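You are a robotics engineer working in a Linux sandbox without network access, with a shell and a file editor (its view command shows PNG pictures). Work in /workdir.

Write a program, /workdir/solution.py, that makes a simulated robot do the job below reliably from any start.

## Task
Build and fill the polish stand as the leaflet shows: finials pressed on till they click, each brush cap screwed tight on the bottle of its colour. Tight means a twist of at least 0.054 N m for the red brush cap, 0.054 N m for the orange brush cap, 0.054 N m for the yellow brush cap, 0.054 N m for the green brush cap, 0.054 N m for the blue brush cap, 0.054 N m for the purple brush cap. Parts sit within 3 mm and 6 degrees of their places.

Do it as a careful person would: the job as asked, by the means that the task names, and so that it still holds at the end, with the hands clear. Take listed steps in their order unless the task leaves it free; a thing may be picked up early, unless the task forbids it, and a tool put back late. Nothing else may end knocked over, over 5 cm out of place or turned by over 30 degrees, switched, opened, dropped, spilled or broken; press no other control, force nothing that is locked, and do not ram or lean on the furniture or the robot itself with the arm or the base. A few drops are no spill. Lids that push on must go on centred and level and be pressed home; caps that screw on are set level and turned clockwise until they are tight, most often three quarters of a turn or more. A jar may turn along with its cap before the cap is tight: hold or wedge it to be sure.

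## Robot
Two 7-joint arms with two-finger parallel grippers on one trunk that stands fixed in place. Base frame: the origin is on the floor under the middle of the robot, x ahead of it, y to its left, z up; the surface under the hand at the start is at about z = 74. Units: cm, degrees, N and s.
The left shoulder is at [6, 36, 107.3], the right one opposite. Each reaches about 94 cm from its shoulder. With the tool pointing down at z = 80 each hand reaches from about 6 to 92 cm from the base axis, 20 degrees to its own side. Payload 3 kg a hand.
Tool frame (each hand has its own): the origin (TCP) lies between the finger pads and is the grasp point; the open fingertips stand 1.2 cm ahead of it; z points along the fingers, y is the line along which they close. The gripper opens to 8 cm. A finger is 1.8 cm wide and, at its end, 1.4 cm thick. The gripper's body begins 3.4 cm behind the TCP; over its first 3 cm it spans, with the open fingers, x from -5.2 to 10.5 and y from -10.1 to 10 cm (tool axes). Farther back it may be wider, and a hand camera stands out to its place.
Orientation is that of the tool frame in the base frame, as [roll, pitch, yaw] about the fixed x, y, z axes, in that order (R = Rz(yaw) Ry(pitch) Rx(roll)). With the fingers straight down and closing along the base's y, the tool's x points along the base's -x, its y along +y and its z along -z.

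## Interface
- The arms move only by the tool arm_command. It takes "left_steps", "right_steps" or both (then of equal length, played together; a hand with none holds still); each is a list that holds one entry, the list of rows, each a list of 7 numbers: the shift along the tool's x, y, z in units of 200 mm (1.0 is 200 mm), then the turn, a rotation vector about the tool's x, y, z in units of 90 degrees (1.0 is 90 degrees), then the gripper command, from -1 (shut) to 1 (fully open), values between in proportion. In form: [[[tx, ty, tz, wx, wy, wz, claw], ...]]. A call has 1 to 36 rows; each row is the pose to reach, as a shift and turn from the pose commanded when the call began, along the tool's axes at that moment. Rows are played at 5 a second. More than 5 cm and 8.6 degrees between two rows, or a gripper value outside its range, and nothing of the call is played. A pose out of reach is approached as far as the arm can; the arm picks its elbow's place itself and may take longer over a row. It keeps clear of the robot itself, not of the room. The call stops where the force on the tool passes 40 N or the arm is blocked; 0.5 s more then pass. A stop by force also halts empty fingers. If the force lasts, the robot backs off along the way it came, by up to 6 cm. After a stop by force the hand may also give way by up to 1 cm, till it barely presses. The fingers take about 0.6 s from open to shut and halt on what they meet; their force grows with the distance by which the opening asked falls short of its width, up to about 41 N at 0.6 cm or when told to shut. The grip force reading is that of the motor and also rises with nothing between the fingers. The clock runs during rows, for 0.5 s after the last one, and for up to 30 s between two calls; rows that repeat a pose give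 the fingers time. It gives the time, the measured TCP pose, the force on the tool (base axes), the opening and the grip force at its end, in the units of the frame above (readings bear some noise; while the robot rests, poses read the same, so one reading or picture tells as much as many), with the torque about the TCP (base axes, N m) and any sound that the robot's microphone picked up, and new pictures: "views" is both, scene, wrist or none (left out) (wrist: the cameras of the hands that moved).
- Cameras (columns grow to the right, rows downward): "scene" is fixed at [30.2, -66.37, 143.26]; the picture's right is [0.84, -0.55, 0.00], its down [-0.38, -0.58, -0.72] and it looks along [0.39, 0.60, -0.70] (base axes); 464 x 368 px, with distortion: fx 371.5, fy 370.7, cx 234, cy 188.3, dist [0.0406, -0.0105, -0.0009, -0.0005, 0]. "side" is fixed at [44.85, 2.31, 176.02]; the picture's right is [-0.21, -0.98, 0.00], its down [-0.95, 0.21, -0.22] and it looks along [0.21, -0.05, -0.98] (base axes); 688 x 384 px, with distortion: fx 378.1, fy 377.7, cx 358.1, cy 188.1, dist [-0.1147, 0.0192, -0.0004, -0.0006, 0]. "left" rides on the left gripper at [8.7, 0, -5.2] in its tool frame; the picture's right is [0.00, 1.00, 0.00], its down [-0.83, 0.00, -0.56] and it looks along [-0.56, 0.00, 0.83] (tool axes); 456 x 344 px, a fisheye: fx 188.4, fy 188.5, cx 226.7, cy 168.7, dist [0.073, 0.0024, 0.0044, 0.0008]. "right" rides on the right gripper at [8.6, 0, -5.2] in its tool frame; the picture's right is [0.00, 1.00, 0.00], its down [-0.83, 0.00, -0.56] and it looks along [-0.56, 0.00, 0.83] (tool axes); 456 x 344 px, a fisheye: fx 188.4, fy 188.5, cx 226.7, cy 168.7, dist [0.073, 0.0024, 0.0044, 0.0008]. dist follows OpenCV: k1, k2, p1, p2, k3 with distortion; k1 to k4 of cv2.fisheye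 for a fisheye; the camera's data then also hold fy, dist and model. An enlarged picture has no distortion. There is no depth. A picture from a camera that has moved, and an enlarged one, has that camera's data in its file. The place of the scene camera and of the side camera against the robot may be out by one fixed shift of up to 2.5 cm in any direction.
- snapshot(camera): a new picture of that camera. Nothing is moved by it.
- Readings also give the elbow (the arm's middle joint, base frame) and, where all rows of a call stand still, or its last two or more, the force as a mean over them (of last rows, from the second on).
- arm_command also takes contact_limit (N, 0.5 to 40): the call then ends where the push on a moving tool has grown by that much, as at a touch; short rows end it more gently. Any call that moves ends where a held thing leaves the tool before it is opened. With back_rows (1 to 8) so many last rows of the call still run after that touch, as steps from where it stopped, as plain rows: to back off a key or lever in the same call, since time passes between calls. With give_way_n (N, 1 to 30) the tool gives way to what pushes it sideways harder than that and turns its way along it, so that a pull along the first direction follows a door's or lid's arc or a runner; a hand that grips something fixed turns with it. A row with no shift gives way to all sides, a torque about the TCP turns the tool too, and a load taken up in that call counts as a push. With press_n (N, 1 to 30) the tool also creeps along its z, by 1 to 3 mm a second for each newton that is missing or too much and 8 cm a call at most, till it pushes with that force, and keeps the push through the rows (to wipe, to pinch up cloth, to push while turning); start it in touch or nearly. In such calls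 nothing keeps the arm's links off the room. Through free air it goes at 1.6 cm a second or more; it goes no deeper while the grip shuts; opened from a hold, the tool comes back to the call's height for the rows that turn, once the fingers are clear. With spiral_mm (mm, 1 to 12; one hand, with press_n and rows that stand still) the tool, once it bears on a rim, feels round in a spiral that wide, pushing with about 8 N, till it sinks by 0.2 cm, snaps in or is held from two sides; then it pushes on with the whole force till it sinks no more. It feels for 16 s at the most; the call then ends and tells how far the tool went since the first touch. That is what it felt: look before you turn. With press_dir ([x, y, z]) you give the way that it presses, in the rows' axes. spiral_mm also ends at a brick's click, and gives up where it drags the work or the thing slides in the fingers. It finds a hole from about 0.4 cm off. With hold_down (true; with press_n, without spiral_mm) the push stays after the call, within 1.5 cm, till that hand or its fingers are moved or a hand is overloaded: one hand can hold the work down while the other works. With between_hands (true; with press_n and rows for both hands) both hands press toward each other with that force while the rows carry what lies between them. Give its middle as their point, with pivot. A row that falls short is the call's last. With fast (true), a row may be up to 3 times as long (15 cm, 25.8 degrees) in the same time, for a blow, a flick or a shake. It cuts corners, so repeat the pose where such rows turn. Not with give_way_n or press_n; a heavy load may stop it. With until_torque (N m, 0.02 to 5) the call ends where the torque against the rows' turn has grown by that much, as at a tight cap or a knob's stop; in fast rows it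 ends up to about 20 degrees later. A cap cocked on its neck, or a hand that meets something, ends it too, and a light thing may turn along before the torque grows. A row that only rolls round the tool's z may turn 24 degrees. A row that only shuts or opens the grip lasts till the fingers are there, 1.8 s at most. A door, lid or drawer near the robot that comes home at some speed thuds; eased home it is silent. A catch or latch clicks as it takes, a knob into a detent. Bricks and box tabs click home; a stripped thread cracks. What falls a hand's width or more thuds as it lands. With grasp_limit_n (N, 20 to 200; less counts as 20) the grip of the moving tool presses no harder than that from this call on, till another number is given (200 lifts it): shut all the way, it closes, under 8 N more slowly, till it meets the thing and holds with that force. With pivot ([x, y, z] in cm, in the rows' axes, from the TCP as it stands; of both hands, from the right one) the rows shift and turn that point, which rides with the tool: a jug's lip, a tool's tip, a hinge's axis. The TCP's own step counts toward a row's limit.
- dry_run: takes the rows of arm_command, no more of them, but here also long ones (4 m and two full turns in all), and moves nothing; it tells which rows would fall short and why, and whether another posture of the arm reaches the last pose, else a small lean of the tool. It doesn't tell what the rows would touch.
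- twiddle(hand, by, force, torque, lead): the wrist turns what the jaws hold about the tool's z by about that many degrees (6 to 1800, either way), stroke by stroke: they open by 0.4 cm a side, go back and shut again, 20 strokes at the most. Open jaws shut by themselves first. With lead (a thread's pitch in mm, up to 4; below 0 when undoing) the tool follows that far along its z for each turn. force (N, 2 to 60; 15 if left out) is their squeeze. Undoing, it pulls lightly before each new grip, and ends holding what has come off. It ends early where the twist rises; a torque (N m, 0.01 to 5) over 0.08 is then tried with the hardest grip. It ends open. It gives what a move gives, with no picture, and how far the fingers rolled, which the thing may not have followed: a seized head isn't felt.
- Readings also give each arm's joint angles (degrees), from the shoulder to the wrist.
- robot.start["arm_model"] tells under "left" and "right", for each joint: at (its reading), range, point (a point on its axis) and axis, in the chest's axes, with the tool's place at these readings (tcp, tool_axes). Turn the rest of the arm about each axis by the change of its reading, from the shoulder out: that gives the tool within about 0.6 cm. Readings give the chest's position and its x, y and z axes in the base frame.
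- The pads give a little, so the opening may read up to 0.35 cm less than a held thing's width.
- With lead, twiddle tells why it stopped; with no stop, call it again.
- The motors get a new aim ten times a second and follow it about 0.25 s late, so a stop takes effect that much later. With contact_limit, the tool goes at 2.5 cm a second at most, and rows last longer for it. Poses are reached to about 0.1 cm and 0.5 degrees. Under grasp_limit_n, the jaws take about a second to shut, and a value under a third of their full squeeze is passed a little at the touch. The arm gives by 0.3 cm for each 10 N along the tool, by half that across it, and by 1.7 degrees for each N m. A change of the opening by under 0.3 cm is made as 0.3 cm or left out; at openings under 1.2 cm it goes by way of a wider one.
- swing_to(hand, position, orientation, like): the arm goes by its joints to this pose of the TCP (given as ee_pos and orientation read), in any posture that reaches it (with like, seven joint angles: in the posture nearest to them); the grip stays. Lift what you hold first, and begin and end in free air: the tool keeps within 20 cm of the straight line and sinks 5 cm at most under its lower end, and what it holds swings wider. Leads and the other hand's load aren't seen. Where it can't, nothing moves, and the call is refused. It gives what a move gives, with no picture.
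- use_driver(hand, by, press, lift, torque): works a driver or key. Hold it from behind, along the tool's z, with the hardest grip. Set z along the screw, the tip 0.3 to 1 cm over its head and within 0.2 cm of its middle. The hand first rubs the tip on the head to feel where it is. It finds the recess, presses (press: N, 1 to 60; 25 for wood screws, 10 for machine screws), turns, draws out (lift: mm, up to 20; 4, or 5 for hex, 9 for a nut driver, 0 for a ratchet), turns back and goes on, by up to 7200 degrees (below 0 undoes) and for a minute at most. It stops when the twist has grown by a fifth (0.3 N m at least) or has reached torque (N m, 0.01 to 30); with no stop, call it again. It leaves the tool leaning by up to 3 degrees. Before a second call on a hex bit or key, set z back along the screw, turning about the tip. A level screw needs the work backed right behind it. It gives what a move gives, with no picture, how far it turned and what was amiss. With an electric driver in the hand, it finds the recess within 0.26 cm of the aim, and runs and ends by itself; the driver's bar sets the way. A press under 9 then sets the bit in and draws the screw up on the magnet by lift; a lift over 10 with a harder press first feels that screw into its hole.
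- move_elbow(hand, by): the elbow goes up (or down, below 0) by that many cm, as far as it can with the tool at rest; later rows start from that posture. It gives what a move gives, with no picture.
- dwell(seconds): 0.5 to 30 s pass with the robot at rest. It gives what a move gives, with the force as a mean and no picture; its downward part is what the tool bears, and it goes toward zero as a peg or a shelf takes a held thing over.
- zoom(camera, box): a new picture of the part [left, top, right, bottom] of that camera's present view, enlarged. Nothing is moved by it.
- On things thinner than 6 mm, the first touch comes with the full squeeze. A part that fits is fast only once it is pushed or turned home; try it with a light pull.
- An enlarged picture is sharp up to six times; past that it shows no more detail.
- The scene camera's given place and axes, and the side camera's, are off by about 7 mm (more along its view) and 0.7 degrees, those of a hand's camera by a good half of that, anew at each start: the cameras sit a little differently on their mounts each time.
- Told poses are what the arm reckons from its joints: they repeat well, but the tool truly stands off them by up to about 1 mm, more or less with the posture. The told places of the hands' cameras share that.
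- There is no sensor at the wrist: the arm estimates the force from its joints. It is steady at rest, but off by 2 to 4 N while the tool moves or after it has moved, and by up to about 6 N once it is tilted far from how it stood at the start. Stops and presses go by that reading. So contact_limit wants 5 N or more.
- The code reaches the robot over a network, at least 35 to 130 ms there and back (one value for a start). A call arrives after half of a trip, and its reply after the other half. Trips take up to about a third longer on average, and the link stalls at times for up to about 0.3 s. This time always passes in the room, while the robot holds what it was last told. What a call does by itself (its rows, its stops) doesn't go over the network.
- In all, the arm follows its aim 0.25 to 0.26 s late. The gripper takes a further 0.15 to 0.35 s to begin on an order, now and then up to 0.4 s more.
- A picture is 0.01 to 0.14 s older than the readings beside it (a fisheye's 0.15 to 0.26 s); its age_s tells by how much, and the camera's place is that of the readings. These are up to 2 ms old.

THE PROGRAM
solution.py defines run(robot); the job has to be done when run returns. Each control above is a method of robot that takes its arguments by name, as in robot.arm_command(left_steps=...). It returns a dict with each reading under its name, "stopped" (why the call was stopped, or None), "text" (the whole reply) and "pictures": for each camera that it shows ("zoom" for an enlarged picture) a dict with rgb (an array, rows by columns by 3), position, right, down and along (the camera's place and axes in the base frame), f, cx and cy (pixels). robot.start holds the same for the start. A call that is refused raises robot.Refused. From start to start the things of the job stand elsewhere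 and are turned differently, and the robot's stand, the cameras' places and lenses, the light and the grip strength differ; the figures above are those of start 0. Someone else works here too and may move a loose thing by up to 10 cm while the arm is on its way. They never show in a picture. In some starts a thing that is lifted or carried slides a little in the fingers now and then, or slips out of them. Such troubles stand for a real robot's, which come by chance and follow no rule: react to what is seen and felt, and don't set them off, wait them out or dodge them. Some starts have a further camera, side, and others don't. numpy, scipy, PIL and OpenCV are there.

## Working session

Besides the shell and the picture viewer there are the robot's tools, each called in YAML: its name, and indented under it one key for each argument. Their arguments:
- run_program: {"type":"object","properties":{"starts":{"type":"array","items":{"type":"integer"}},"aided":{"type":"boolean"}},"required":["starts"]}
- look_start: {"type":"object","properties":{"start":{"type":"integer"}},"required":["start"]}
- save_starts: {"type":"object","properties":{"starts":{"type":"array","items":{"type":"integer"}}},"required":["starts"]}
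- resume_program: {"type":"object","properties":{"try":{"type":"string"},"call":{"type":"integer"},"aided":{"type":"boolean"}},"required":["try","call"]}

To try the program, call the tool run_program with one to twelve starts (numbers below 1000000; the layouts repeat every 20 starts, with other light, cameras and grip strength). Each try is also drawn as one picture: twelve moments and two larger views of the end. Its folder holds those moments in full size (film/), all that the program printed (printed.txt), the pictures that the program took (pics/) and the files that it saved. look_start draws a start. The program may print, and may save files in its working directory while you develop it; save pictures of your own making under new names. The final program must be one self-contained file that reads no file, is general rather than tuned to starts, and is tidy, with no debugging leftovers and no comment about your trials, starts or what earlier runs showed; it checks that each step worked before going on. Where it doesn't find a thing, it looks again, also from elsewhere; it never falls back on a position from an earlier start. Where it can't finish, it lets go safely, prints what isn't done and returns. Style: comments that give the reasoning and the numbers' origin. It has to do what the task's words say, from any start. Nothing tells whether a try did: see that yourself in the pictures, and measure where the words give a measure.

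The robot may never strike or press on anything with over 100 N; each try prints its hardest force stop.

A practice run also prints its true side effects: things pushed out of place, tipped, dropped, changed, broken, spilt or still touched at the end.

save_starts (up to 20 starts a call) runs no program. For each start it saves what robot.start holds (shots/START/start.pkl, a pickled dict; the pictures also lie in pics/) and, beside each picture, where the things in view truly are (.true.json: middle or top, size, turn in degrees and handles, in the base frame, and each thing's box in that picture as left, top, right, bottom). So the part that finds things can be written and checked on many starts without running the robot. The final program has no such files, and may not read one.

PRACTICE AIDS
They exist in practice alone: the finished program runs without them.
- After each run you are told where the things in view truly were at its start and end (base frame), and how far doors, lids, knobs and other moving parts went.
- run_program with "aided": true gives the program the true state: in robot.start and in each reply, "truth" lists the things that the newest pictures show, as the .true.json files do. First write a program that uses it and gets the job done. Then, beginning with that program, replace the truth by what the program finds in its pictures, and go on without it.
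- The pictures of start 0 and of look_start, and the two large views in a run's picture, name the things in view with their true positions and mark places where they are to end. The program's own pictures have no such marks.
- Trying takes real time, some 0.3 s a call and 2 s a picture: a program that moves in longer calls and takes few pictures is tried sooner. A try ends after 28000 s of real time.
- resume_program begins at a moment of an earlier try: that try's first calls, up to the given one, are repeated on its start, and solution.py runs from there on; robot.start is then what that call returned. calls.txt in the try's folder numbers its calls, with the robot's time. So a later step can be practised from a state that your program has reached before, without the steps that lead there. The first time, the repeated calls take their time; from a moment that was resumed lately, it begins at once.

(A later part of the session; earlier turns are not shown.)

```bash
cd /workdir && cat src/h_scene.py
```

```text
# ----------------------------------------------------------------------------------------------
# Keeping track of where things are.
# ----------------------------------------------------------------------------------------------

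FRONT_ROW, BACK_ROW = ("red", "orange", "yellow"), ("green", "blue", "purple")  # from the left
COLOURS = FRONT_ROW + BACK_ROW
WORK_AREA = (36, 102, -66, 50)  # the part of the table that the hands can get at
SIDES = ((0, -10), (-75, -15), (60, -25))  # a hand's yaws and tilts for a look from three sides
COARSE = (0.5, 0.3, 0.2, 0.12, 0.08, 0.05)  # reaches for a fit that starts half a cm off

# The turns to try in a search. Sign and leaflet face the robot more or less.
TURNS = dict(bottle=np.arange(0, 90, 15), finial=[0], knob=[0], board=np.arange(-150, -29, 6),
             leaflet=np.arange(-140, -39, 5))


def seek_standing(views, thing, things, height=TABLE):
    """Looks for a thing that stands at this height. Gives its pose, or None."""
    kind, hidden = thing.kind, 0
    if kind == "cap":
        kind = "knob"
    elif kind == "sign":
        kind, hidden = "board", HOLDER_HEIGHT - HOLDER_FLOOR
    rest = shift(z=0.3) @ turn(-30 * X) if kind == "leaflet" else shift(z=hidden)
    rests = [(shift(z=height) @ rest, TURNS.get(kind, np.arange(-180, 0, 5)))]
    others = [other for other in things if other is not thing]
    T = search(views, Thing(kind, thing.colour), others, rests, WORK_AREA)
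    return None if T is None else T @ shift(z=-hidden)


def on_side(thing):
    """The pose of a thing that lies on the plane z = 0, with its top toward x."""
    return shift(z=thing.shape.halves[0, 0]) @ turn(90 * Y) @ pose(-thing.shape.centres[0])


def best_lean(views, thing, things, point):
    """Tries all the ways in which a small thing may lie with its middle near a point. Gives the best
    evidence and the pose that has it."""
    def tumbling(trial):
        return Freedom(trial.T @ pose(centre), (0.5, 0.5, 0.5, 10, 10, 10 * is_square), [trial])

    others, centre = [other for other in things if other is not thing], thing.shape.centres[0]
    masks, is_square = [open_ground(view, thing, others) for view in views], thing.shape.turns != ROUND
    shifts = grid(*[spread(-0.8, 0.8, 0.4)] * 3)
    starts = []
    for lean in (0, 25, 50, 72, 90, 108, 180):
        for yaw, spin in itertools.product(range(0, 360 if lean % 180 else 1, 20), range(0, 90 if is_square else 1, 30)):
            T = pose(point) @ turn(yaw * Z) @ turn(lean * Y) @ turn(spin * Z) @ pose(-centre)
            scores = sum(likeness(view, thing, mask, T, shifts) for view, mask in zip(views, masks))
            starts.append((scores.max(), pose(shifts[scores.argmax()]) @ T))
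    starts = [T for _, T in sorted(starts, key=lambda start: -start[0])[:40]]
    return weigh(views, thing, others, starts, tumbling, COARSE[:5])


def seek_fallen(views, thing, things):
    """Looks for a small thing that may have landed anyhow, on the table or on something else, by
    its colour in pictures from several sides. Gives its pose, or None."""
    heights = TABLE + spread(0.8, 11, 0.6)
    points = grid(spread(*WORK_AREA[:2], 0.6), spread(*WORK_AREA[2:], 0.6), heights)
    likes = []
    for view in views:
        like = colour_map(view, thing.colour) * open_ground(view, thing, things)
        like = cv2.GaussianBlur(like, (0, 0), view.focal * thing.shape.halves[0, 0] / 50)
        pixels = view.project(points.reshape(-1, len(heights), 3)).astype(np.float32)
        likes.append(cv2.remap(like, pixels, None, cv2.INTER_LINEAR).ravel())
    likes = np.sort(likes, 0)
    merit = likes[-2] + likes.mean(0) / 2  # it takes two pictures to fix a point
    best = (PRESENT, None)
    for _ in range(3):
        if merit.max() > 0.3:
            point = points[merit.argmax()]
            merit[np.linalg.norm(points - point, axis=1) < 2.5] = 0
            best = max(best, best_lean(views, thing, things, point), key=lambda found: found[0])
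    note("fallen", thing.name, best[0])
    return best[1]


class Scene:
    """The things, the two arms, and the looking that keeps the poses true."""

    def __init__(self, robot):
        self.right, self.left = self.arms = Arm(robot, "right"), Arm(robot, "left")
        self.slab, self.leaflet = Thing("slab", "white"), Thing("leaflet", "white")
        self.sign, self.holder, self.rack = Thing("sign", "black"), Thing("holder", None), Thing("rack", None)
        self.riser = Thing("riser", "black")
        self.bars = [Thing("bar", "brown", "well bar") for _ in range(2)]
        self.bottles = {c: Thing("bottle", c, c + " bottle") for c in COLOURS}
        self.caps = {c: Thing("cap", c, c + " cap") for c in COLOURS}
        self.finials = [Thing("finial", "brass") for _ in range(2)]
        # In the order of finding them: big things first, so that no small one is seen in them.
        self.all = [self.slab, self.leaflet, self.sign, self.holder, self.riser, *self.bars,
                    *self.bottles.values(), *self.caps.values(), self.rack, *self.finials]

    @property
    def things(self):
        return [thing for thing in self.all if thing.T is not None]

    def riders(self, base):
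        return [rider for thing in self.things if thing.base is base for rider in [thing] + self.riders(thing)]

    @staticmethod
    def root(thing):
        """The loose thing at the bottom of the pile that this one is part of."""
        while thing.base is not None:
            thing = thing.base
        return thing

    def move_to(self, thing, T):
        motion = T @ inv(thing.T)
        for part in [thing] + self.riders(thing):
            part.T = motion @ part.T

    def other(self, arm):
        return self.left if arm is self.right else self.right

    def use(self, arm):
        """Makes an arm ready for work and takes the other one out of the way."""
        self.other(arm).park(self.things)
        if arm.wound and not arm.held:
            arm.park(self.things)
        return arm

    def overlook(self, arm, y, x=57.7, tilt=0):
        """A wide picture from above, from a height that clears everything on the table."""
        self.use(arm).travel(arm.within_reach(shift(x, y, TABLE + 33) @ tool_down(0, tilt)), self.things)
        return arm.picture(WIDE)

    def circle(self, arm, point, stations, radius=11):
        """Pictures of a point from several sides: (distance, yaw, tilt) for each."""
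        views = []
        for station in stations:
            T = arm.facing(point, *station)
            arm.travel(arm.within_reach(shift(z=max(0, TABLE + 22 - T[2, 3])) @ T), self.things)
            views.append(arm.look(point + radius * grid((-1, 1), (-1, 1), [0])))
        return views

    def survey(self):
        """Finds everything and works out how the cameras sit on their mounts.

        A mount's error of several mm shifts all that the camera sees in a way that turns with
        the hand, so pictures of the same things from several sides give it away.
        """
        right, left = self.arms
        wide = [self.overlook(right, -50)]
        for y in (-24, -4, 14, -40):
            wide.append(self.overlook(right, y))
            right.table = np.median([view.image[:300] for view in wide], (0, 1, 2))
            if self.find_slab(wide[-1]):
                break
        else:
            raise Setback("the slab is not to be seen")
        mounts = [Freedom(np.eye(4), [0.5] * 6, eye=arm) for arm in self.arms]
        coarse = (1.4, 1.0, 0.7, 0.5, 0.3, 0.2, 0.1)
        views = wide[-1:] + self.circle(right, apply(self.slab.T, 3 * Z),
                                        ((29, 0, 0), (36, 35, 15), (29, 90, -5), (29, -80, -25)))
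        trials = []
        for T in (self.slab.T, self.slab.T @ turn(180 * Z)):  # only its posts tell front from back
            self.slab.T, right.error, mounts[0].total = T, np.eye(4), np.zeros(6)
            freedoms = [mounts[0], on_table(self.slab, 1.0)]
            for count in range(1, len(views) + 1):  # one more side at a time keeps each edge within reach
                support, _ = fit(views[:count], [self.slab], self.things, freedoms, coarse)[self.slab]
            trials.append((support, self.slab.T, right.error, mounts[0].total))
        note("slab", *[t[0] for t in trials])
        _, self.slab.T, right.error, mounts[0].total = max(trials, key=lambda trial: trial[0])

        wide += [self.overlook(left, y) for y in (28, self.slab.T[1, 3] + 16)]
        left.table = np.median([view.image[:300] for view in wide[-2:]], (0, 1, 2))
        fit(wide[-1:], [self.slab], self.things, mounts[1:], coarse)
        wide.append(self.overlook(left, 0, 68, 25))  # the back of the table, for what stands tall
        for thing in self.all:
            self.find_in(wide, thing)
        bottles = [b.T[:3, 3] for b in self.bottles.values() if b.T is not None] or [self.slab.T[:3, 3]]
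        views += self.circle(left, np.mean(bottles, 0) + 2 * Z, ((29, 60, -25), (36, -20, 15), (29, -100, -5)))
        views += [view for view in wide if view not in views]
        subjects = [thing for thing in self.things if thing is not self.leaflet]
        freedoms = mounts + [on_table(thing) for thing in subjects]
        fit(views, subjects, self.things, freedoms, (0.5, 0.35, 0.25))
        freedoms += [Freedom(view.tool, [0.03] * 6, views=[view]) for view in views]  # each posture's sag
        fit(views, subjects, self.things, freedoms, (0.2, 0.12, 0.08, 0.05))
        for thing in self.all:
            if not self.find_in(views, thing) and thing.colour:
                with contextlib.suppress(Missing):  # it is looked for again when its turn has come
                    self.hunt(thing, lambda fresh: self.find_in(fresh, thing))

    def find_slab(self, view):
        def loosely(thing):  # the camera's height and tilt are not known well yet
            return Freedom(pose(thing.T[:3, 3]), (0.5, 0.5, 0.5, 0.5, 0.5, 3), [thing])

        T = search([view], self.slab, [], [(shift(z=TABLE), np.arange(-180, 0, 5))], WORK_AREA, loosely)
        if T is not None:
            self.slab.T = shift(*T[:2, 3], TABLE) @ turn(yaw_of(T) * Z)
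        return T is not None

    def find_in(self, views, thing):
        """Looks in these pictures for a thing whose place is not known. Tells whether it now is."""
        if thing.T is None and thing.colour:
            height = dict(cap=RACK_HEIGHT, sign=HOLDER_FLOOR).get(thing.kind, 0)
            thing.T = seek_standing(views, thing, self.things, TABLE + height)
            if thing is self.sign and thing.T is not None:
                self.holder.T, thing.base = thing.T @ shift(z=-height), self.holder
            if thing.kind == "cap":
                self.find_rack()
        return thing.T is not None

    def find_rack(self):
        """The rack has the table's colour, so it is found by the row of caps that stand in it."""
        caps = list(self.caps.values())
        if all(cap.T is not None and cap.base is None for cap in caps):
            points = np.array([cap.T[:2, 3] for cap in caps])
            along = np.linalg.svd(points - points.mean(0))[2][0]
            self.rack.T = shift(*points.mean(0), TABLE) @ turn(math.degrees(math.atan2(along[1], along[0])) * Z)
            for cap in caps:
                cap.base = self.rack

    def measure(self, arm, views, subjects, reaches=(0.18, 0.12, 0.08, 0.05)):
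        """Refits things, and what the hand holds, to pictures taken from about one posture."""
        freedoms = [Freedom(pose(arm.tool[:3, 3]), (0, 0, 0.05, 0.04, 0.04, 0), [arm.held] * bool(arm.held), views)]
        for thing in self.things:
            riders = self.riders(thing)
            if thing is arm.held:
                thing.T = views[-1].tool @ arm.grip
                freedoms.append(Freedom(views[-1].tool, (0.06, 0.06, 0.06, 0.4, 0.7, 0.4), [thing]))
            elif thing.base is None and any(t in subjects for t in [thing] + riders):
                freedoms.append(on_table(thing, also=riders))
            elif thing in subjects:  # it has only its play on the base
                freedoms.append(on_table(thing, 0.04, 2.0 if thing.kind == "bottle" else 0.1, riders))
        support = fit(views, subjects, self.things, freedoms, reaches)
        arm.sag = views[-1].tool @ inv(arm.told)
        if arm.held:
            arm.grip = inv(views[-1].tool) @ arm.held.T
        return support

    def nearest_free(self, point):
        return min((arm for arm in self.arms if not arm.held), key=lambda arm: norm(point - arm.shoulder))

    def inspect(self, thing, point):
        """Looks closely how a small thing lies. Gives its pose, or None if it is not there."""
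        arm = self.use(self.nearest_free(point))
        views = self.circle(arm, point, [(26, yaw * arm.sign, tilt) for yaw, tilt in SIDES], 4)
        evidence, T = best_lean(views, thing, self.things, point)
        note("inspect", evidence, vec(T), T[:3, 2])
        if abs(T[2, 3] - TABLE) < 0.3 and T[2, 2] > 0.99:
            T = shift(*T[:2, 3], TABLE) @ turn(yaw_of(T) * Z)
        return T if evidence > PRESENT else None

    def relocate(self, views, thing):
        """Finds a thing anew in these pictures, and with it all that it stands on or carries.
        Tells whether it was found."""
        root = self.root(thing)
        group = [root] + self.riders(root)
        if len(group) == 1:
            T = None if thing.kind == "cap" else seek_standing(views, thing, self.things)
            if thing.kind in SMALL:
                T = seek_fallen(views, thing, self.things) if T is None else T
                T = None if T is None else self.inspect(thing, apply(T, thing.shape.centres[0]))
            thing.T = thing.T if T is None else T
            return T is not None

        # What stands on top shows best. Where it is found, the group is turned about it till the
        # edges of all fit.
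        anchor = max(group, key=lambda t: (t.kind in ("cap", "sign"), t is thing and not self.riders(t),
                                           t.kind == "bottle", t.kind == "bar", t.T[2, 3]))
        T = seek_standing(views, anchor, [t for t in self.things if t not in group], anchor.T[2, 3])
        if T is None:
            return False
        trials = [(0.6, root.T)]  # a true fit finds over 0.75 of the edges
        offset = pose(-anchor.T[:3, 3]) @ root.T
        for angle in range(-60, 61, 5):
            self.move_to(root, pose(T[:3, 3]) @ turn(angle * Z) @ offset)
            support = fit(views, group, self.things, [on_table(root, also=group[1:])], COARSE[:4])
            trials.append((share_found(support), root.T))
        best = max(trials, key=lambda trial: trial[0])
        note("group", root.name, best[0], vec(best[1]))
        self.move_to(root, best[1])
        return best is not trials[0]

    def hunt(self, thing, found):
        """Takes pictures till found(pictures) is true: first round the thing's last place, from
        three sides, then all over the table. Gives the pictures."""
        free = [arm for arm in self.arms if not arm.held]
        point = np.r_[(self.slab if thing.T is None else thing).T[:2, 3], TABLE + 2]
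        nearest = self.nearest_free(point)
        stations = [(nearest, nearest.facing(point, 36, yaw * nearest.sign, tilt)) for yaw, tilt in SIDES]
        stations += [(arm, shift(x, y * arm.sign, TABLE + 33) @ tool_down(0, tilt)) for arm in free
                     for x, y, tilt in ((58, 0, 0), (70, 8, 25), (76, 28, 0), (58, 26, 0), (58, 52, 0), (40, 16, 0))]
        views = []
        for arm, T in stations:
            self.use(arm).travel(arm.within_reach(T), self.things)
            views.append(arm.picture(WIDE))
            if len(views) > 1 and found(views[-3:]):
                return views
        raise Missing(thing, "is nowhere to be seen")
```

```bash
cd /workdir && cat src/a_geometry.py src/b_shapes.py src/c_parts.py
```

```text
import collections
import contextlib
import functools
import heapq
import itertools
import math
import types

import cv2
import numpy as np
from numpy.linalg import inv
from scipy.spatial.transform import Rotation

# ----------------------------------------------------------------------------------------------
# Poses are 4 x 4 matrices; lengths are in cm and angles in degrees throughout.
# ----------------------------------------------------------------------------------------------

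TABLE = 74.0  # height of the table top, from the task sheet
X, Y, Z = np.eye(3)


def pose(position=(0, 0, 0), rotation=np.eye(3)):
    T = np.eye(4)
    T[:3, :3], T[:3, 3] = rotation, position
    return T


def shift(x=0.0, y=0.0, z=0.0):
    return pose((x, y, z))


def turn(vector):
    """A turn given as a rotation vector."""
    return pose(rotation=Rotation.from_rotvec(vector, degrees=True).as_matrix())


def turn_of(T):
    """The rotation vector of a pose."""
    return Rotation.from_matrix(T[:3, :3]).as_rotvec(degrees=True)


def apply(T, points):
    return points @ T[:3, :3].T + T[:3, 3]


def screw(step):
    """A small shift (three numbers) and turn (three more) as a pose."""
    return pose(step[:3]) @ turn(step[3:])


def unit(v):
    return v / (np.linalg.norm(v, axis=-1, keepdims=True) + 1e-12)


def norm(v):
    return float(np.linalg.norm(v))


def wrap(angle):
    return (angle + 180) % 360 - 180


def spread(low, high, step):
    """Evenly spaced values from low to high, about one step apart."""
    return np.linspace(low, high, max(2, round((high - low) / step) + 1))


def grid(*axes):
    return np.stack(np.meshgrid(*axes, indexing="ij"), -1).reshape(-1, len(axes))


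# ----------------------------------------------------------------------------------------------
# Shapes. One model per kind of thing serves for finding it, measuring it and keeping clear of it.
# ----------------------------------------------------------------------------------------------

# A solid is the room between five pairs of planes, which makes a box or an eight-sided prism.
FACES = np.array([X, Y, Z, unit(X + Y), unit(X - Y)])


class Shape:
    """Geometry in the thing's own frame: z up from its underside, x along its length.

    turns lists the turns about z that leave it looking the same; step is the spacing of the
    points that stand for its surface.
    """

    def __init__(self, turns=(0,), step=1.0):
        self.turns, self.step = turns, step
        self.centres, self.halves = np.zeros((0, 3)), np.zeros((0, 5))
        self.edges = np.zeros((0, 16))  # point, tangent, two normals, rounding, two weights, solid
        self.limbs = np.zeros((0, 8))  # axis x, y, radius, z, normal r, normal z, side, solid
        self.skin = np.zeros((0, 7))  # point, normal, solid
        self.painted = []  # the solids that have the thing's own colour

    def solid(self, centre, half, is_round=False):
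        corner = half[0] if is_round else (half[0] + half[1]) / math.sqrt(2)
        self.centres = np.vstack([self.centres, centre])
        self.halves = np.vstack([self.halves, [*half, corner, corner]])
        return self

    def _rows(self, *columns):
        count = max(len(c) for c in columns if np.ndim(c) == 2)
        columns += (len(self.centres) - 1,)
        return np.hstack([np.broadcast_to(c, (count, np.size(c) if np.ndim(c) < 2 else c.shape[1]))
                          for c in columns])

    def edge(self, points, tangent, first, second, rounding=0.0, weights=(1, 0.3)):
        """An edge between faces with these normals. Seen as an outline it is sharp; seen as a
        crease between two lit faces it is soft, hence a weight for either case."""
        core = points - rounding * (first + second)
        self.edges = np.vstack([self.edges, self._rows(core, tangent, first, second, rounding, weights)])

    def line(self, start, end, first, second, rounding=0.0, weights=(1, 0.3)):
        start, end = np.array(start, float), np.array(end, float)
        length = norm(end - start)
        inset = min(0.3, length / 4) / length  # corners are rounded, so stay off them
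        along = spread(inset, 1 - inset, 0.6 * self.step / length)[:, None]
        self.edge(start + along * (end - start), unit(end - start), first, second, rounding, weights)

    def frame(self, x, y, z, hx, hy, face=Z, outward=1, rounding=0.0, weights=(1, 0.3)):
        """The rim of a rectangle: of a block, or with outward = -1 of a hole."""
        for side, along, reach, half in ((X, Y, hx, hy), (Y, X, hy, hx)):
            for sign in (-1, 1):
                middle = np.array([x, y, z]) + sign * reach * side
                self.line(middle - half * along, middle + half * along, face, outward * sign * side,
                          rounding, weights)

    def ring(self, x, y, z, radius, face=Z, outward=1, rounding=0.0, weights=(1, 0.3)):
        """The rim of a circle; without a face it is a painted band."""
        angle = np.radians(np.arange(0, 360, 15))
        out = np.c_[np.cos(angle), np.sin(angle), 0 * angle]
        self.edge([x, y, z] + radius * out, np.cross(Z, out), out if face is None else face,
                  outward * out, rounding, weights)

    def box(self, hx, hy, bottom, top, rounding=0.1, painted=True, foot=0.3):
        half, centre = np.array([hx, hy, (top - bottom) / 2]), np.array([0, 0, (top + bottom) / 2])
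        self.solid(centre, half)
        self.painted += [len(self.centres) - 1] * painted
        self.frame(0, 0, top, hx, hy, Z, 1, rounding)
        self.frame(0, 0, bottom, hx, hy, -Z, 1, rounding, (foot, 0.3))  # shadow blurs the foot
        for sx, sy in itertools.product((-1, 1), repeat=2):
            self.line((sx * hx, sy * hy, bottom), (sx * hx, sy * hy, top), sx * X, sy * Y, rounding)
        for axis, sign in itertools.product(range(3), (-1, 1)):
            inner = np.maximum(half - 0.25, half / 2)
            spans = [[sign * half[k]] if k == axis else spread(-inner[k], inner[k], self.step)
                     for k in range(3)]
            self.skin = np.vstack([self.skin, self._rows(centre + grid(*spans), sign * FACES[axis])])
        return self

    def lathe(self, x, y, profile, rounding=0.0, painted=True, foot=0.3):
        """A round body with this profile of (radius, height), from the bottom up."""
        (low_r, bottom), (top_r, top) = profile[0], profile[-1]
        widest = max(r for r, _ in profile)
        self.solid((x, y, (top + bottom) / 2), (widest, widest, (top - bottom) / 2), True)
        self.painted += [len(self.centres) - 1] * painted
        angle = np.radians(np.arange(0, 360, 30))
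        out = np.c_[np.cos(angle), np.sin(angle), 0 * angle]
        for (r0, z0), (r1, z1) in zip(profile, profile[1:]):
            nr, nz = unit(np.array([z1 - z0, r0 - r1]))
            for f in spread(0.12, 0.88, 0.3 / (z1 - z0)):
                r, z = r0 + f * (r1 - r0), z0 + f * (z1 - z0)
                self.limbs = np.vstack([self.limbs, self._rows(x, y, r, z, nr, nz, np.array([[-1], [1]]))])
                self.skin = np.vstack([self.skin, self._rows([x, y, z] + r * out, nr * out + nz * Z)])
        self.skin = np.vstack([self.skin, self._rows([x, y, top] + 0.6 * top_r * out, Z)])
        self.ring(x, y, top, top_r, Z, 1, rounding)
        self.ring(x, y, bottom, low_r, -Z, 1, 0.0, (foot, 0.3))
        return self

    def bare(self, where):
        """Marks the surface points of holes, labels and print, where the colour is not to be seen."""
        self.skin[where(*self.skin[:, :3].T), 6] = -1
        return self

    def outline(self, eye):
        """The edges that face an eye: points, tangents, outward normals (zero for creases),
        weights and the solid of each."""
        core, tangent, first, second = np.split(self.edges[:, :12], 4, axis=1)
        rounding, as_outline, as_crease, solid = self.edges[:, 12:].T
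        sight = unit(eye - core)
        lit_first, lit_second = (first * sight).sum(1) > 0.02, (second * sight).sum(1) > 0.02
        crease = (lit_first & lit_second)[:, None]
        middle, across = unit(first + second), unit(np.cross(tangent, sight))
        across *= np.sign((across * middle).sum(1))[:, None]
        points = core + rounding[:, None] * np.where(crease, middle, across)
        weight = np.where(crease[:, 0], as_crease, as_outline) * (lit_first | lit_second)

        # The outline of a round body runs where its normal is square to the line of sight.
        x, y, radius, z, nr, nz, side, limb_solid = self.limbs.T
        cosine = (radius - nz * (eye[2] - z) / nr) / (np.hypot(eye[0] - x, eye[1] - y) + 1e-9)
        angle = np.arctan2(eye[1] - y, eye[0] - x) + side * np.arccos(np.clip(cosine, -1, 1))
        out = np.c_[np.cos(angle), np.sin(angle), 0 * angle]
        nr, nz = nr[:, None], nz[:, None]
        result = (np.vstack([points, np.c_[x, y, z] + radius[:, None] * out]),
                  np.vstack([tangent, nr * Z - nz * out]),
                  np.vstack([across * ~crease, nr * out + nz * Z]),
                  np.r_[weight, abs(cosine) < 0.95], np.r_[solid, limb_solid].astype(int))
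        return [column[result[3] > 0] for column in result]

    def distances(self, points):
        """How far each point lies outside the shape (a little short beside corners)."""
        offsets = abs((points @ FACES.T)[:, None] - self.centres @ FACES.T)
        return (offsets - self.halves).max(2).min(1)

    def cloud(self):
        """Points all over the surface, the edges among them."""
        edges = self.edges[:, :3] + self.edges[:, 12:13] * (self.edges[:, 6:9] + self.edges[:, 9:12])
        return np.vstack([edges, self.skin[:, :3]])

    def corners(self):
        signs = grid((-1, 1), (-1, 1), (-1, 1))
        return self.centres[:, None] + signs * self.halves[:, None, :3]

    def hides(self, eye, points, own_solid=None, grow=0.06):
        """Which points it covers from the eye. The last 0.4 cm of each line of sight are left out,
        so that a thing does not hide what merely stands on it."""
        sight = points - eye
        sight = (sight - 0.4 * unit(sight)) @ FACES.T + 1e-9
        start = (self.centres - eye) @ FACES.T
        one, other = ((start + s * (self.halves + grow)) / sight[:, None] for s in (-1, 1))
        enter, leave = np.minimum(one, other).max(2), np.maximum(one, other).min(2)
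        hit = (enter < leave) & (enter < 1) & (enter > 0)
        if own_solid is not None:
            hit[np.arange(len(points)), own_solid] = False
        return hit.any(1)


# The parts' sizes were measured in enlarged pictures from the hand cameras, the depths of holes by
# touch. In the slab's frame x points to the right and y to the back, as the leaflet draws it.
SLAB_HEIGHT, RISER_HEIGHT, BAR_HEIGHT = 2.2, 3.4, 1.4
POST_X, POST_Y, POST_TOP = 9.8, 1.2, 8.0  # the tall posts
PIN_Y, PIN_TOP = -5.0, 3.9  # the short pins in front of them
SLOT_Y, SLOT_DEPTH = 6.2, 1.6
WELL_PITCH, WELL_HALF = 6.0, 1.37
FINIAL_HEIGHT, NECK_TOP, CAP_HEIGHT, STEM = 1.82, 4.7, 3.57, 2.8
RACK_HEIGHT, RACK_PITCH = 3.4, 4.2
SIGN_HALF, SIGN_HEIGHT, HOLDER_HEIGHT, HOLDER_FLOOR = 7.0, 16.5, 2.95, 0.4
ROUND = tuple(range(0, 360, 15))
LONG, SMALL = ("riser", "bar", "sign"), ("finial", "bottle", "cap")


def slab_shape():
    shape = Shape((0,), 1.5).box(11.8, 8.0, 0, SLAB_HEIGHT)
    shape.frame(0, SLOT_Y, SLAB_HEIGHT, SIGN_HALF + 0.06, 0.25, Z, -1, 0.0, (1, 0))
    for x, (y, top) in itertools.product((-POST_X, POST_X), ((POST_Y, POST_TOP), (PIN_Y, PIN_TOP))):
        shape.lathe(x, y, [(0.4, SLAB_HEIGHT), (0.4, top - 0.32), (0.29, top - 0.02)], painted=False)
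    return shape


def beam_shape(height, wells):
    """The riser or a well bar: a block with a hole for a post near each end."""
    shape = Shape((0, 180), 1.0).box(11.19, 2.29, 0, height, 0.09)
    for x in (-POST_X, POST_X):
        shape.ring(x, 0, height, 0.46, Z, -1, 0.05, (0.5, 0.3))
    for well in wells:
        shape.frame(well, 0, height, WELL_HALF, WELL_HALF, Z, -1, 0.05)
        shape.bare(lambda x, y, z: (abs(x - well) < WELL_HALF + 0.2) & (abs(y) < WELL_HALF + 0.2))
    return shape


def bottle_shape():
    """A square body on a narrower foot, with a label on each side and an open neck."""
    half, shoulder = 1.31, 3.62
    shape = Shape((0, 90, 180, 270), 0.5).box(half, half, 0, shoulder, 0.27, foot=0)
    shape.frame(0, 0, 0.14, 1.29, 1.29, -Z, 1, 0.03, (0.5, 0.3))
    for out in (X, Y, -X, -Y):
        left, right = (half * out + side * np.cross(Z, out) for side in (-0.9, 0.9))
        label = [left + 1.92 * Z, right + 1.92 * Z, right + 3.03 * Z, left + 3.03 * Z]
        for k in range(4):
            shape.line(label[k - 1], label[k], out, out, 0.0, (0, 1))
    shape.bare(lambda x, y, z: (abs(z - 2.5) < 0.75) | (np.hypot(x, y) < 0.8))
    shape.lathe(0, 0, [(0.615, shoulder), (0.615, NECK_TOP)], painted=False)
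    shape.ring(0, 0, NECK_TOP, 0.378, Z, -1, 0.0, (1, 0.7))
    return shape


def cap_shape(with_stem):
    """A brush cap; its frame lies at the rim, so the stem reaches below 0."""
    shape = Shape(ROUND, 0.5).lathe(0, 0, [(0.9, 0), (0.85, CAP_HEIGHT)], 0.11)
    shape.ring(0, 0, 0.42, 0.9, None, weights=(0, 0.4))
    if with_stem:
        stem = [(0.08, -STEM), (0.2, -2.3), (0.19, -1.6), (0.16, -1.5), (0.16, 0)]
        shape.lathe(0, 0, stem, painted=False, foot=0.5)
        shape.ring(0, 0, -1.55, 0.16, None, weights=(0, 0.5))  # where the black brush begins
    return shape


SHAPES = dict(
    slab=slab_shape(),
    riser=beam_shape(RISER_HEIGHT, ()),
    bar=beam_shape(BAR_HEIGHT, (-WELL_PITCH, 0, WELL_PITCH)),
    finial=Shape(ROUND, 0.4).lathe(0, 0, [(0.8, 0), (0.8, 1.34), (0.5, FINIAL_HEIGHT)]),
    bottle=bottle_shape(),
    cap=cap_shape(True),
    knob=cap_shape(False),  # what shows of a cap in the rack
    rack=Shape((0, 180)).box(12.7, 2.2, 0, RACK_HEIGHT, 0.03),
    sign=Shape().box(SIGN_HALF, 0.2, 0, SIGN_HEIGHT, 0.03, foot=1),
    board=Shape((0, 180)).box(SIGN_HALF, 0.2, 0, SIGN_HEIGHT + HOLDER_FLOOR - HOLDER_HEIGHT, 0.03, foot=1),
    holder=Shape((0, 180)).box(8.0, 2.5, 0, HOLDER_HEIGHT, 0.03),  # board is what shows of the sign in it
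    leaflet=Shape((0,), 1.5).box(21.0, 0.05, 0, 29.7, 0.0, foot=1).bare(lambda x, y, z: (abs(x) < 20) & (z > 1)))


@functools.cache
def hand_shape(gap):
    """The hand in the tool frame: sizes from the task sheet, the fingers' taper from pictures."""
    shape = Shape()
    blocks = [(-2.4, 2.4, -10.1, 10.1, -6.0, -3.4), (-2.9, 2.9, -10.1, 10.1, -11.0, -6.0),  # body
              (-5.2, -2.0, -1.4, 1.4, -8.3, -4.6),  # cable block
              (7.3, 10.8, -1.3, 1.3, -8.4, -5.0), (2.0, 8.0, -1.3, 1.3, -10.3, -7.0)]  # camera, stalk
    for side in (-1, 1):
        for half, inner, outer, back, front in ((0.9, 0, 1.45, -0.75, 1.2), (1.1, 0.2, 2.0, -1.6, -0.75),
                                                (1.15, 0.3, 2.6, -3.4, -1.6)):
            blocks.append((-half, half, *sorted(side * (gap / 2 + y) for y in (inner, outer)), back, front))
    for block in np.reshape(blocks, (-1, 3, 2)):
        shape.solid(block.mean(1), (block[:, 1] - block[:, 0]) / 2)
    return shape.solid((0, 0, -19.0), (5.0, 5.0, 8.0), True)  # wrist


class Thing:
    """Something on the table. Its pose T is None while its place is not known."""

    def __init__(self, kind, colour, name=None, T=None):
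        self.kind, self.colour, self.name, self.T = kind, colour, name or kind, T
        self.shape = SHAPES[kind]
        self.base = None  # the thing that it sits on or in
        self.tried = collections.Counter()  # how often each grasp has been used on it

    def corners(self, T=None):
        return apply(self.T if T is None else T, self.shape.corners().reshape(-1, 3))
```

```bash
cd /workdir && cat dev/z4.py dev/z2.py dev/full.py dev/drop.py dev/sub.py build.py
```

```text
exec(open('/workdir/dev/planall.py').read().replace("__name__=='__main__'","False"))
import re
def cases(run='039',only=None):
    for d in sorted(glob.glob(f'runs/{run}_*')):
        for k,s in enumerate(open(d+'/log.txt').read().split('==== STEP ')[1:]):
            m=re.search(r'> found (\w+ bottle|finial|\w+ cap) \[([^\]]*)\]\n## Setback[^\n]*neither hand',s)
            if m and (only is None or any(o in d+m[1] for o in only)):
                j=restore(None,pickle.load(open(f'{d}/st_{k:02d}.pkl','rb')))
                t,p=list(j.steps())[k]; v=np.array(m[2].split(),float); t.T=pose(v[:3])@turn(v[3:]); t.base=None
                yield d[-3:],j,t,p
if __name__=='__main__':
  for n,j,t,p in cases():
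    obs=j.obstacles(t); mid=pose(apply(t.T,t.shape.centres[0]))
    res=[]
    for skew in (0,15,-15,30,-30):
        S=mid@turn(skew*Z)@inv(mid)@t.T
        res.append(sum(best_spin(a,t,S,g.pose,g.width+OPEN_BY+abs(skew)/22,obs)[1]<math.inf for a in j.arms for g in grasps(t.kind)))
    top=t.corners()[:,2].max()
    drag=sum(hand_cost(a,shift(*mid[:2,3],top)@tool_down(y,0)@shift(z=-1.2),0,obs)<math.inf for a in j.arms for y in range(0,360,30))
    ways=[max([k for k in range(0,9) if all(obs.room(t.shape,turn(h*Z)@shift(q)@turn(-h*Z)@shift(z=1)@t.T)>.5 for q in range(1,k+1))]) for h in range(0,360,30)]
    print(n,t.name,mid[:3,3].round(1),'skew',res,'drag',drag,ways,'room',round(obs.room(t.shape,shift(z=1)@t.T),2),flush=True)
"offline: can a bottle that lies at a random place be brought to its well?"
exec(open('/workdir/dev/planall.py').read().replace("__name__=='__main__'","False"))
kind=sys.argv[1]; rng=np.random.default_rng(int(sys.argv[2]))
for n in range(int(sys.argv[3])):
    i=rng.integers(20); j=scene(i); steps=j.steps()
    k=dict(bottle=5+rng.integers(6),finial=3+rng.integers(2),cap=11+rng.integers(6))[kind]
    for _ in range(k):
        t,p=next(steps); t.T,t.base=p.T,p.base
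    t,p=next(steps); obs=j.obstacles(t); t.base=None
    while True:
        f=rng.random()**1.5; xy=t.T[:2,3]*(1-f)+p.T[:2,3]*f+rng.normal(size=2)*2.5
        T=shift(*xy,TABLE)@turn(rng.uniform(0,360)*Z)@on_side(t)
        if obs.room(t.shape,shift(z=.3)@T)>0.1: break
    t.T=T; out=[]; t0=time.time()
    def pick(thing,move): out.append('%s%.0f(%d)'%(move.arm.side[0],move.cost,math.degrees(math.acos(-move.grasp.pose[2,2])))); move.arm.held=thing
    def put(arm,place): arm.held.T=place.T; arm.held.base=place.base; arm.held=None; out.append('>' if place.T[2,2]>.9 else '_')
    j.pick,j.put=pick,put
    j.approach=lambda *a: out.append(str(R[-1])); j.let_go=lambda a:0
    for a in j.arms: a.go=lambda *a,**k:0
    if len(sys.argv)>4 and j.plan(t,t.T,t.T): continue
    try: j.fetch(t,p)
    except Setback: out.append('FAIL')
    print(i,t.name,T[:2,3].round(1),round(math.degrees(math.atan2(T[1,2],T[0,2]))),' '.join(out),'%.0fs'%(time.time()-t0),flush=True)
_run=run
_persist=Job.persist
def persist(s,thing,place):
    save(s,'%02d'%len(glob.glob('st_*.pkl'))); log('==== STEP',thing.name,'cpu %.0f'%time.process_time())
    if thing is s.riser: dump(s)
    return _persist(s,thing,place)
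Job.persist=persist
import glob
def run(robot):
    try: _run(Spy(robot))
    except Exception: print(traceback.format_exc()[-1500:])
# practice only: lets chosen loads fall on the way, to exercise the recovery
import glob
KINDS=('bottle',); LAST='yellow bottle'
rng=np.random.default_rng(int(time.time()*1000)%100000)
dropped=set()
_put=Hands.put
def put(s,arm,place):
    t=arm.held
    if t.kind in KINDS and t not in dropped and place.base is not None:
        dropped.add(t); s.use(arm)
        p=s.suited(arm,place)
        if p:
            obs=s.obstacles(t)
            poses=[arm.within_reach(P) for leg in arm.route(p.tool(arm,p.depth+1.5),obs) for P in arm.path(*leg)]
            k=int(len(poses)*rng.random()**1.3)
            if k: arm.follow(poses[:k])
            T=arm.sag@arm.aim
            if t.kind in SMALL and rng.random()<0.7:
                for _ in range(10):
                    U=shift(z=rng.uniform(0,3))@T@turn(rng.choice([-1,1])*rng.uniform(25,45)*(X if rng.random()<.3 else Y))
                    if arm.strain(U)<math.inf and arm.room(U,obs,arm.gap,t)>1 and U[2,2]<-.6:
                        arm.line(U); break
            log('DROP',t.name,vec(t.T)); arm.held=None; arm.set_gap(arm.gap+1.2); arm.set_gap(0)
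            raise Missing(t,'was dropped')
    return _put(s,arm,place)
Hands.put=put
def run(robot):
  try:
    job=Job(Spy(robot)); job.survey()
    for thing,place in job.steps():
        save(job,'%02d'%len(glob.glob('st_*.pkl'))); log('==== STEP',thing.name,'cpu %.0f'%time.process_time())
        try: job.persist(thing,place)
        except Setback as s:
            print('FAILED',thing.name,s); job.withdraw()
        if thing.name==LAST: break
    job.withdraw()
  except Exception: print(traceback.format_exc()[-1500:])
import glob as _g
def _f(f): return _g.glob(f'/workdir/src/{f}_*.py')[0] if len(f)==1 else '/workdir/'+f
def sub(f,a,b,n=1):
    f=_f(f); s=open(f).read(); assert a in s,(f,a); open(f,'w').write(s.replace(a,b,n))
def between(f,a,b,new):
    f=_f(f); s=open(f).read(); i=s.index(a); k=s.index(b,i) if b else len(s); open(f,'w').write(s[:i]+new+s[k:])
import sys,glob,base64,zlib
"build.py final | build.py dev [experiment.py [state.pkl]]"
src=''.join(open(f).read() for f in sorted(glob.glob('/workdir/src/[a-z]*_*.py')))
if sys.argv[1]!='final':
    src+=open('/workdir/dev/hook.py').read()
    if len(sys.argv)>3: src+='\nSTATE=%r\n'%base64.b64encode(zlib.compress(open(sys.argv[3],'rb').read()))
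    if len(sys.argv)>2: src+=open(sys.argv[2]).read()
else: src=src.rstrip()+'\n'
compile(src,'solution.py','exec'); open('/workdir/solution.py','w').write(src)
```

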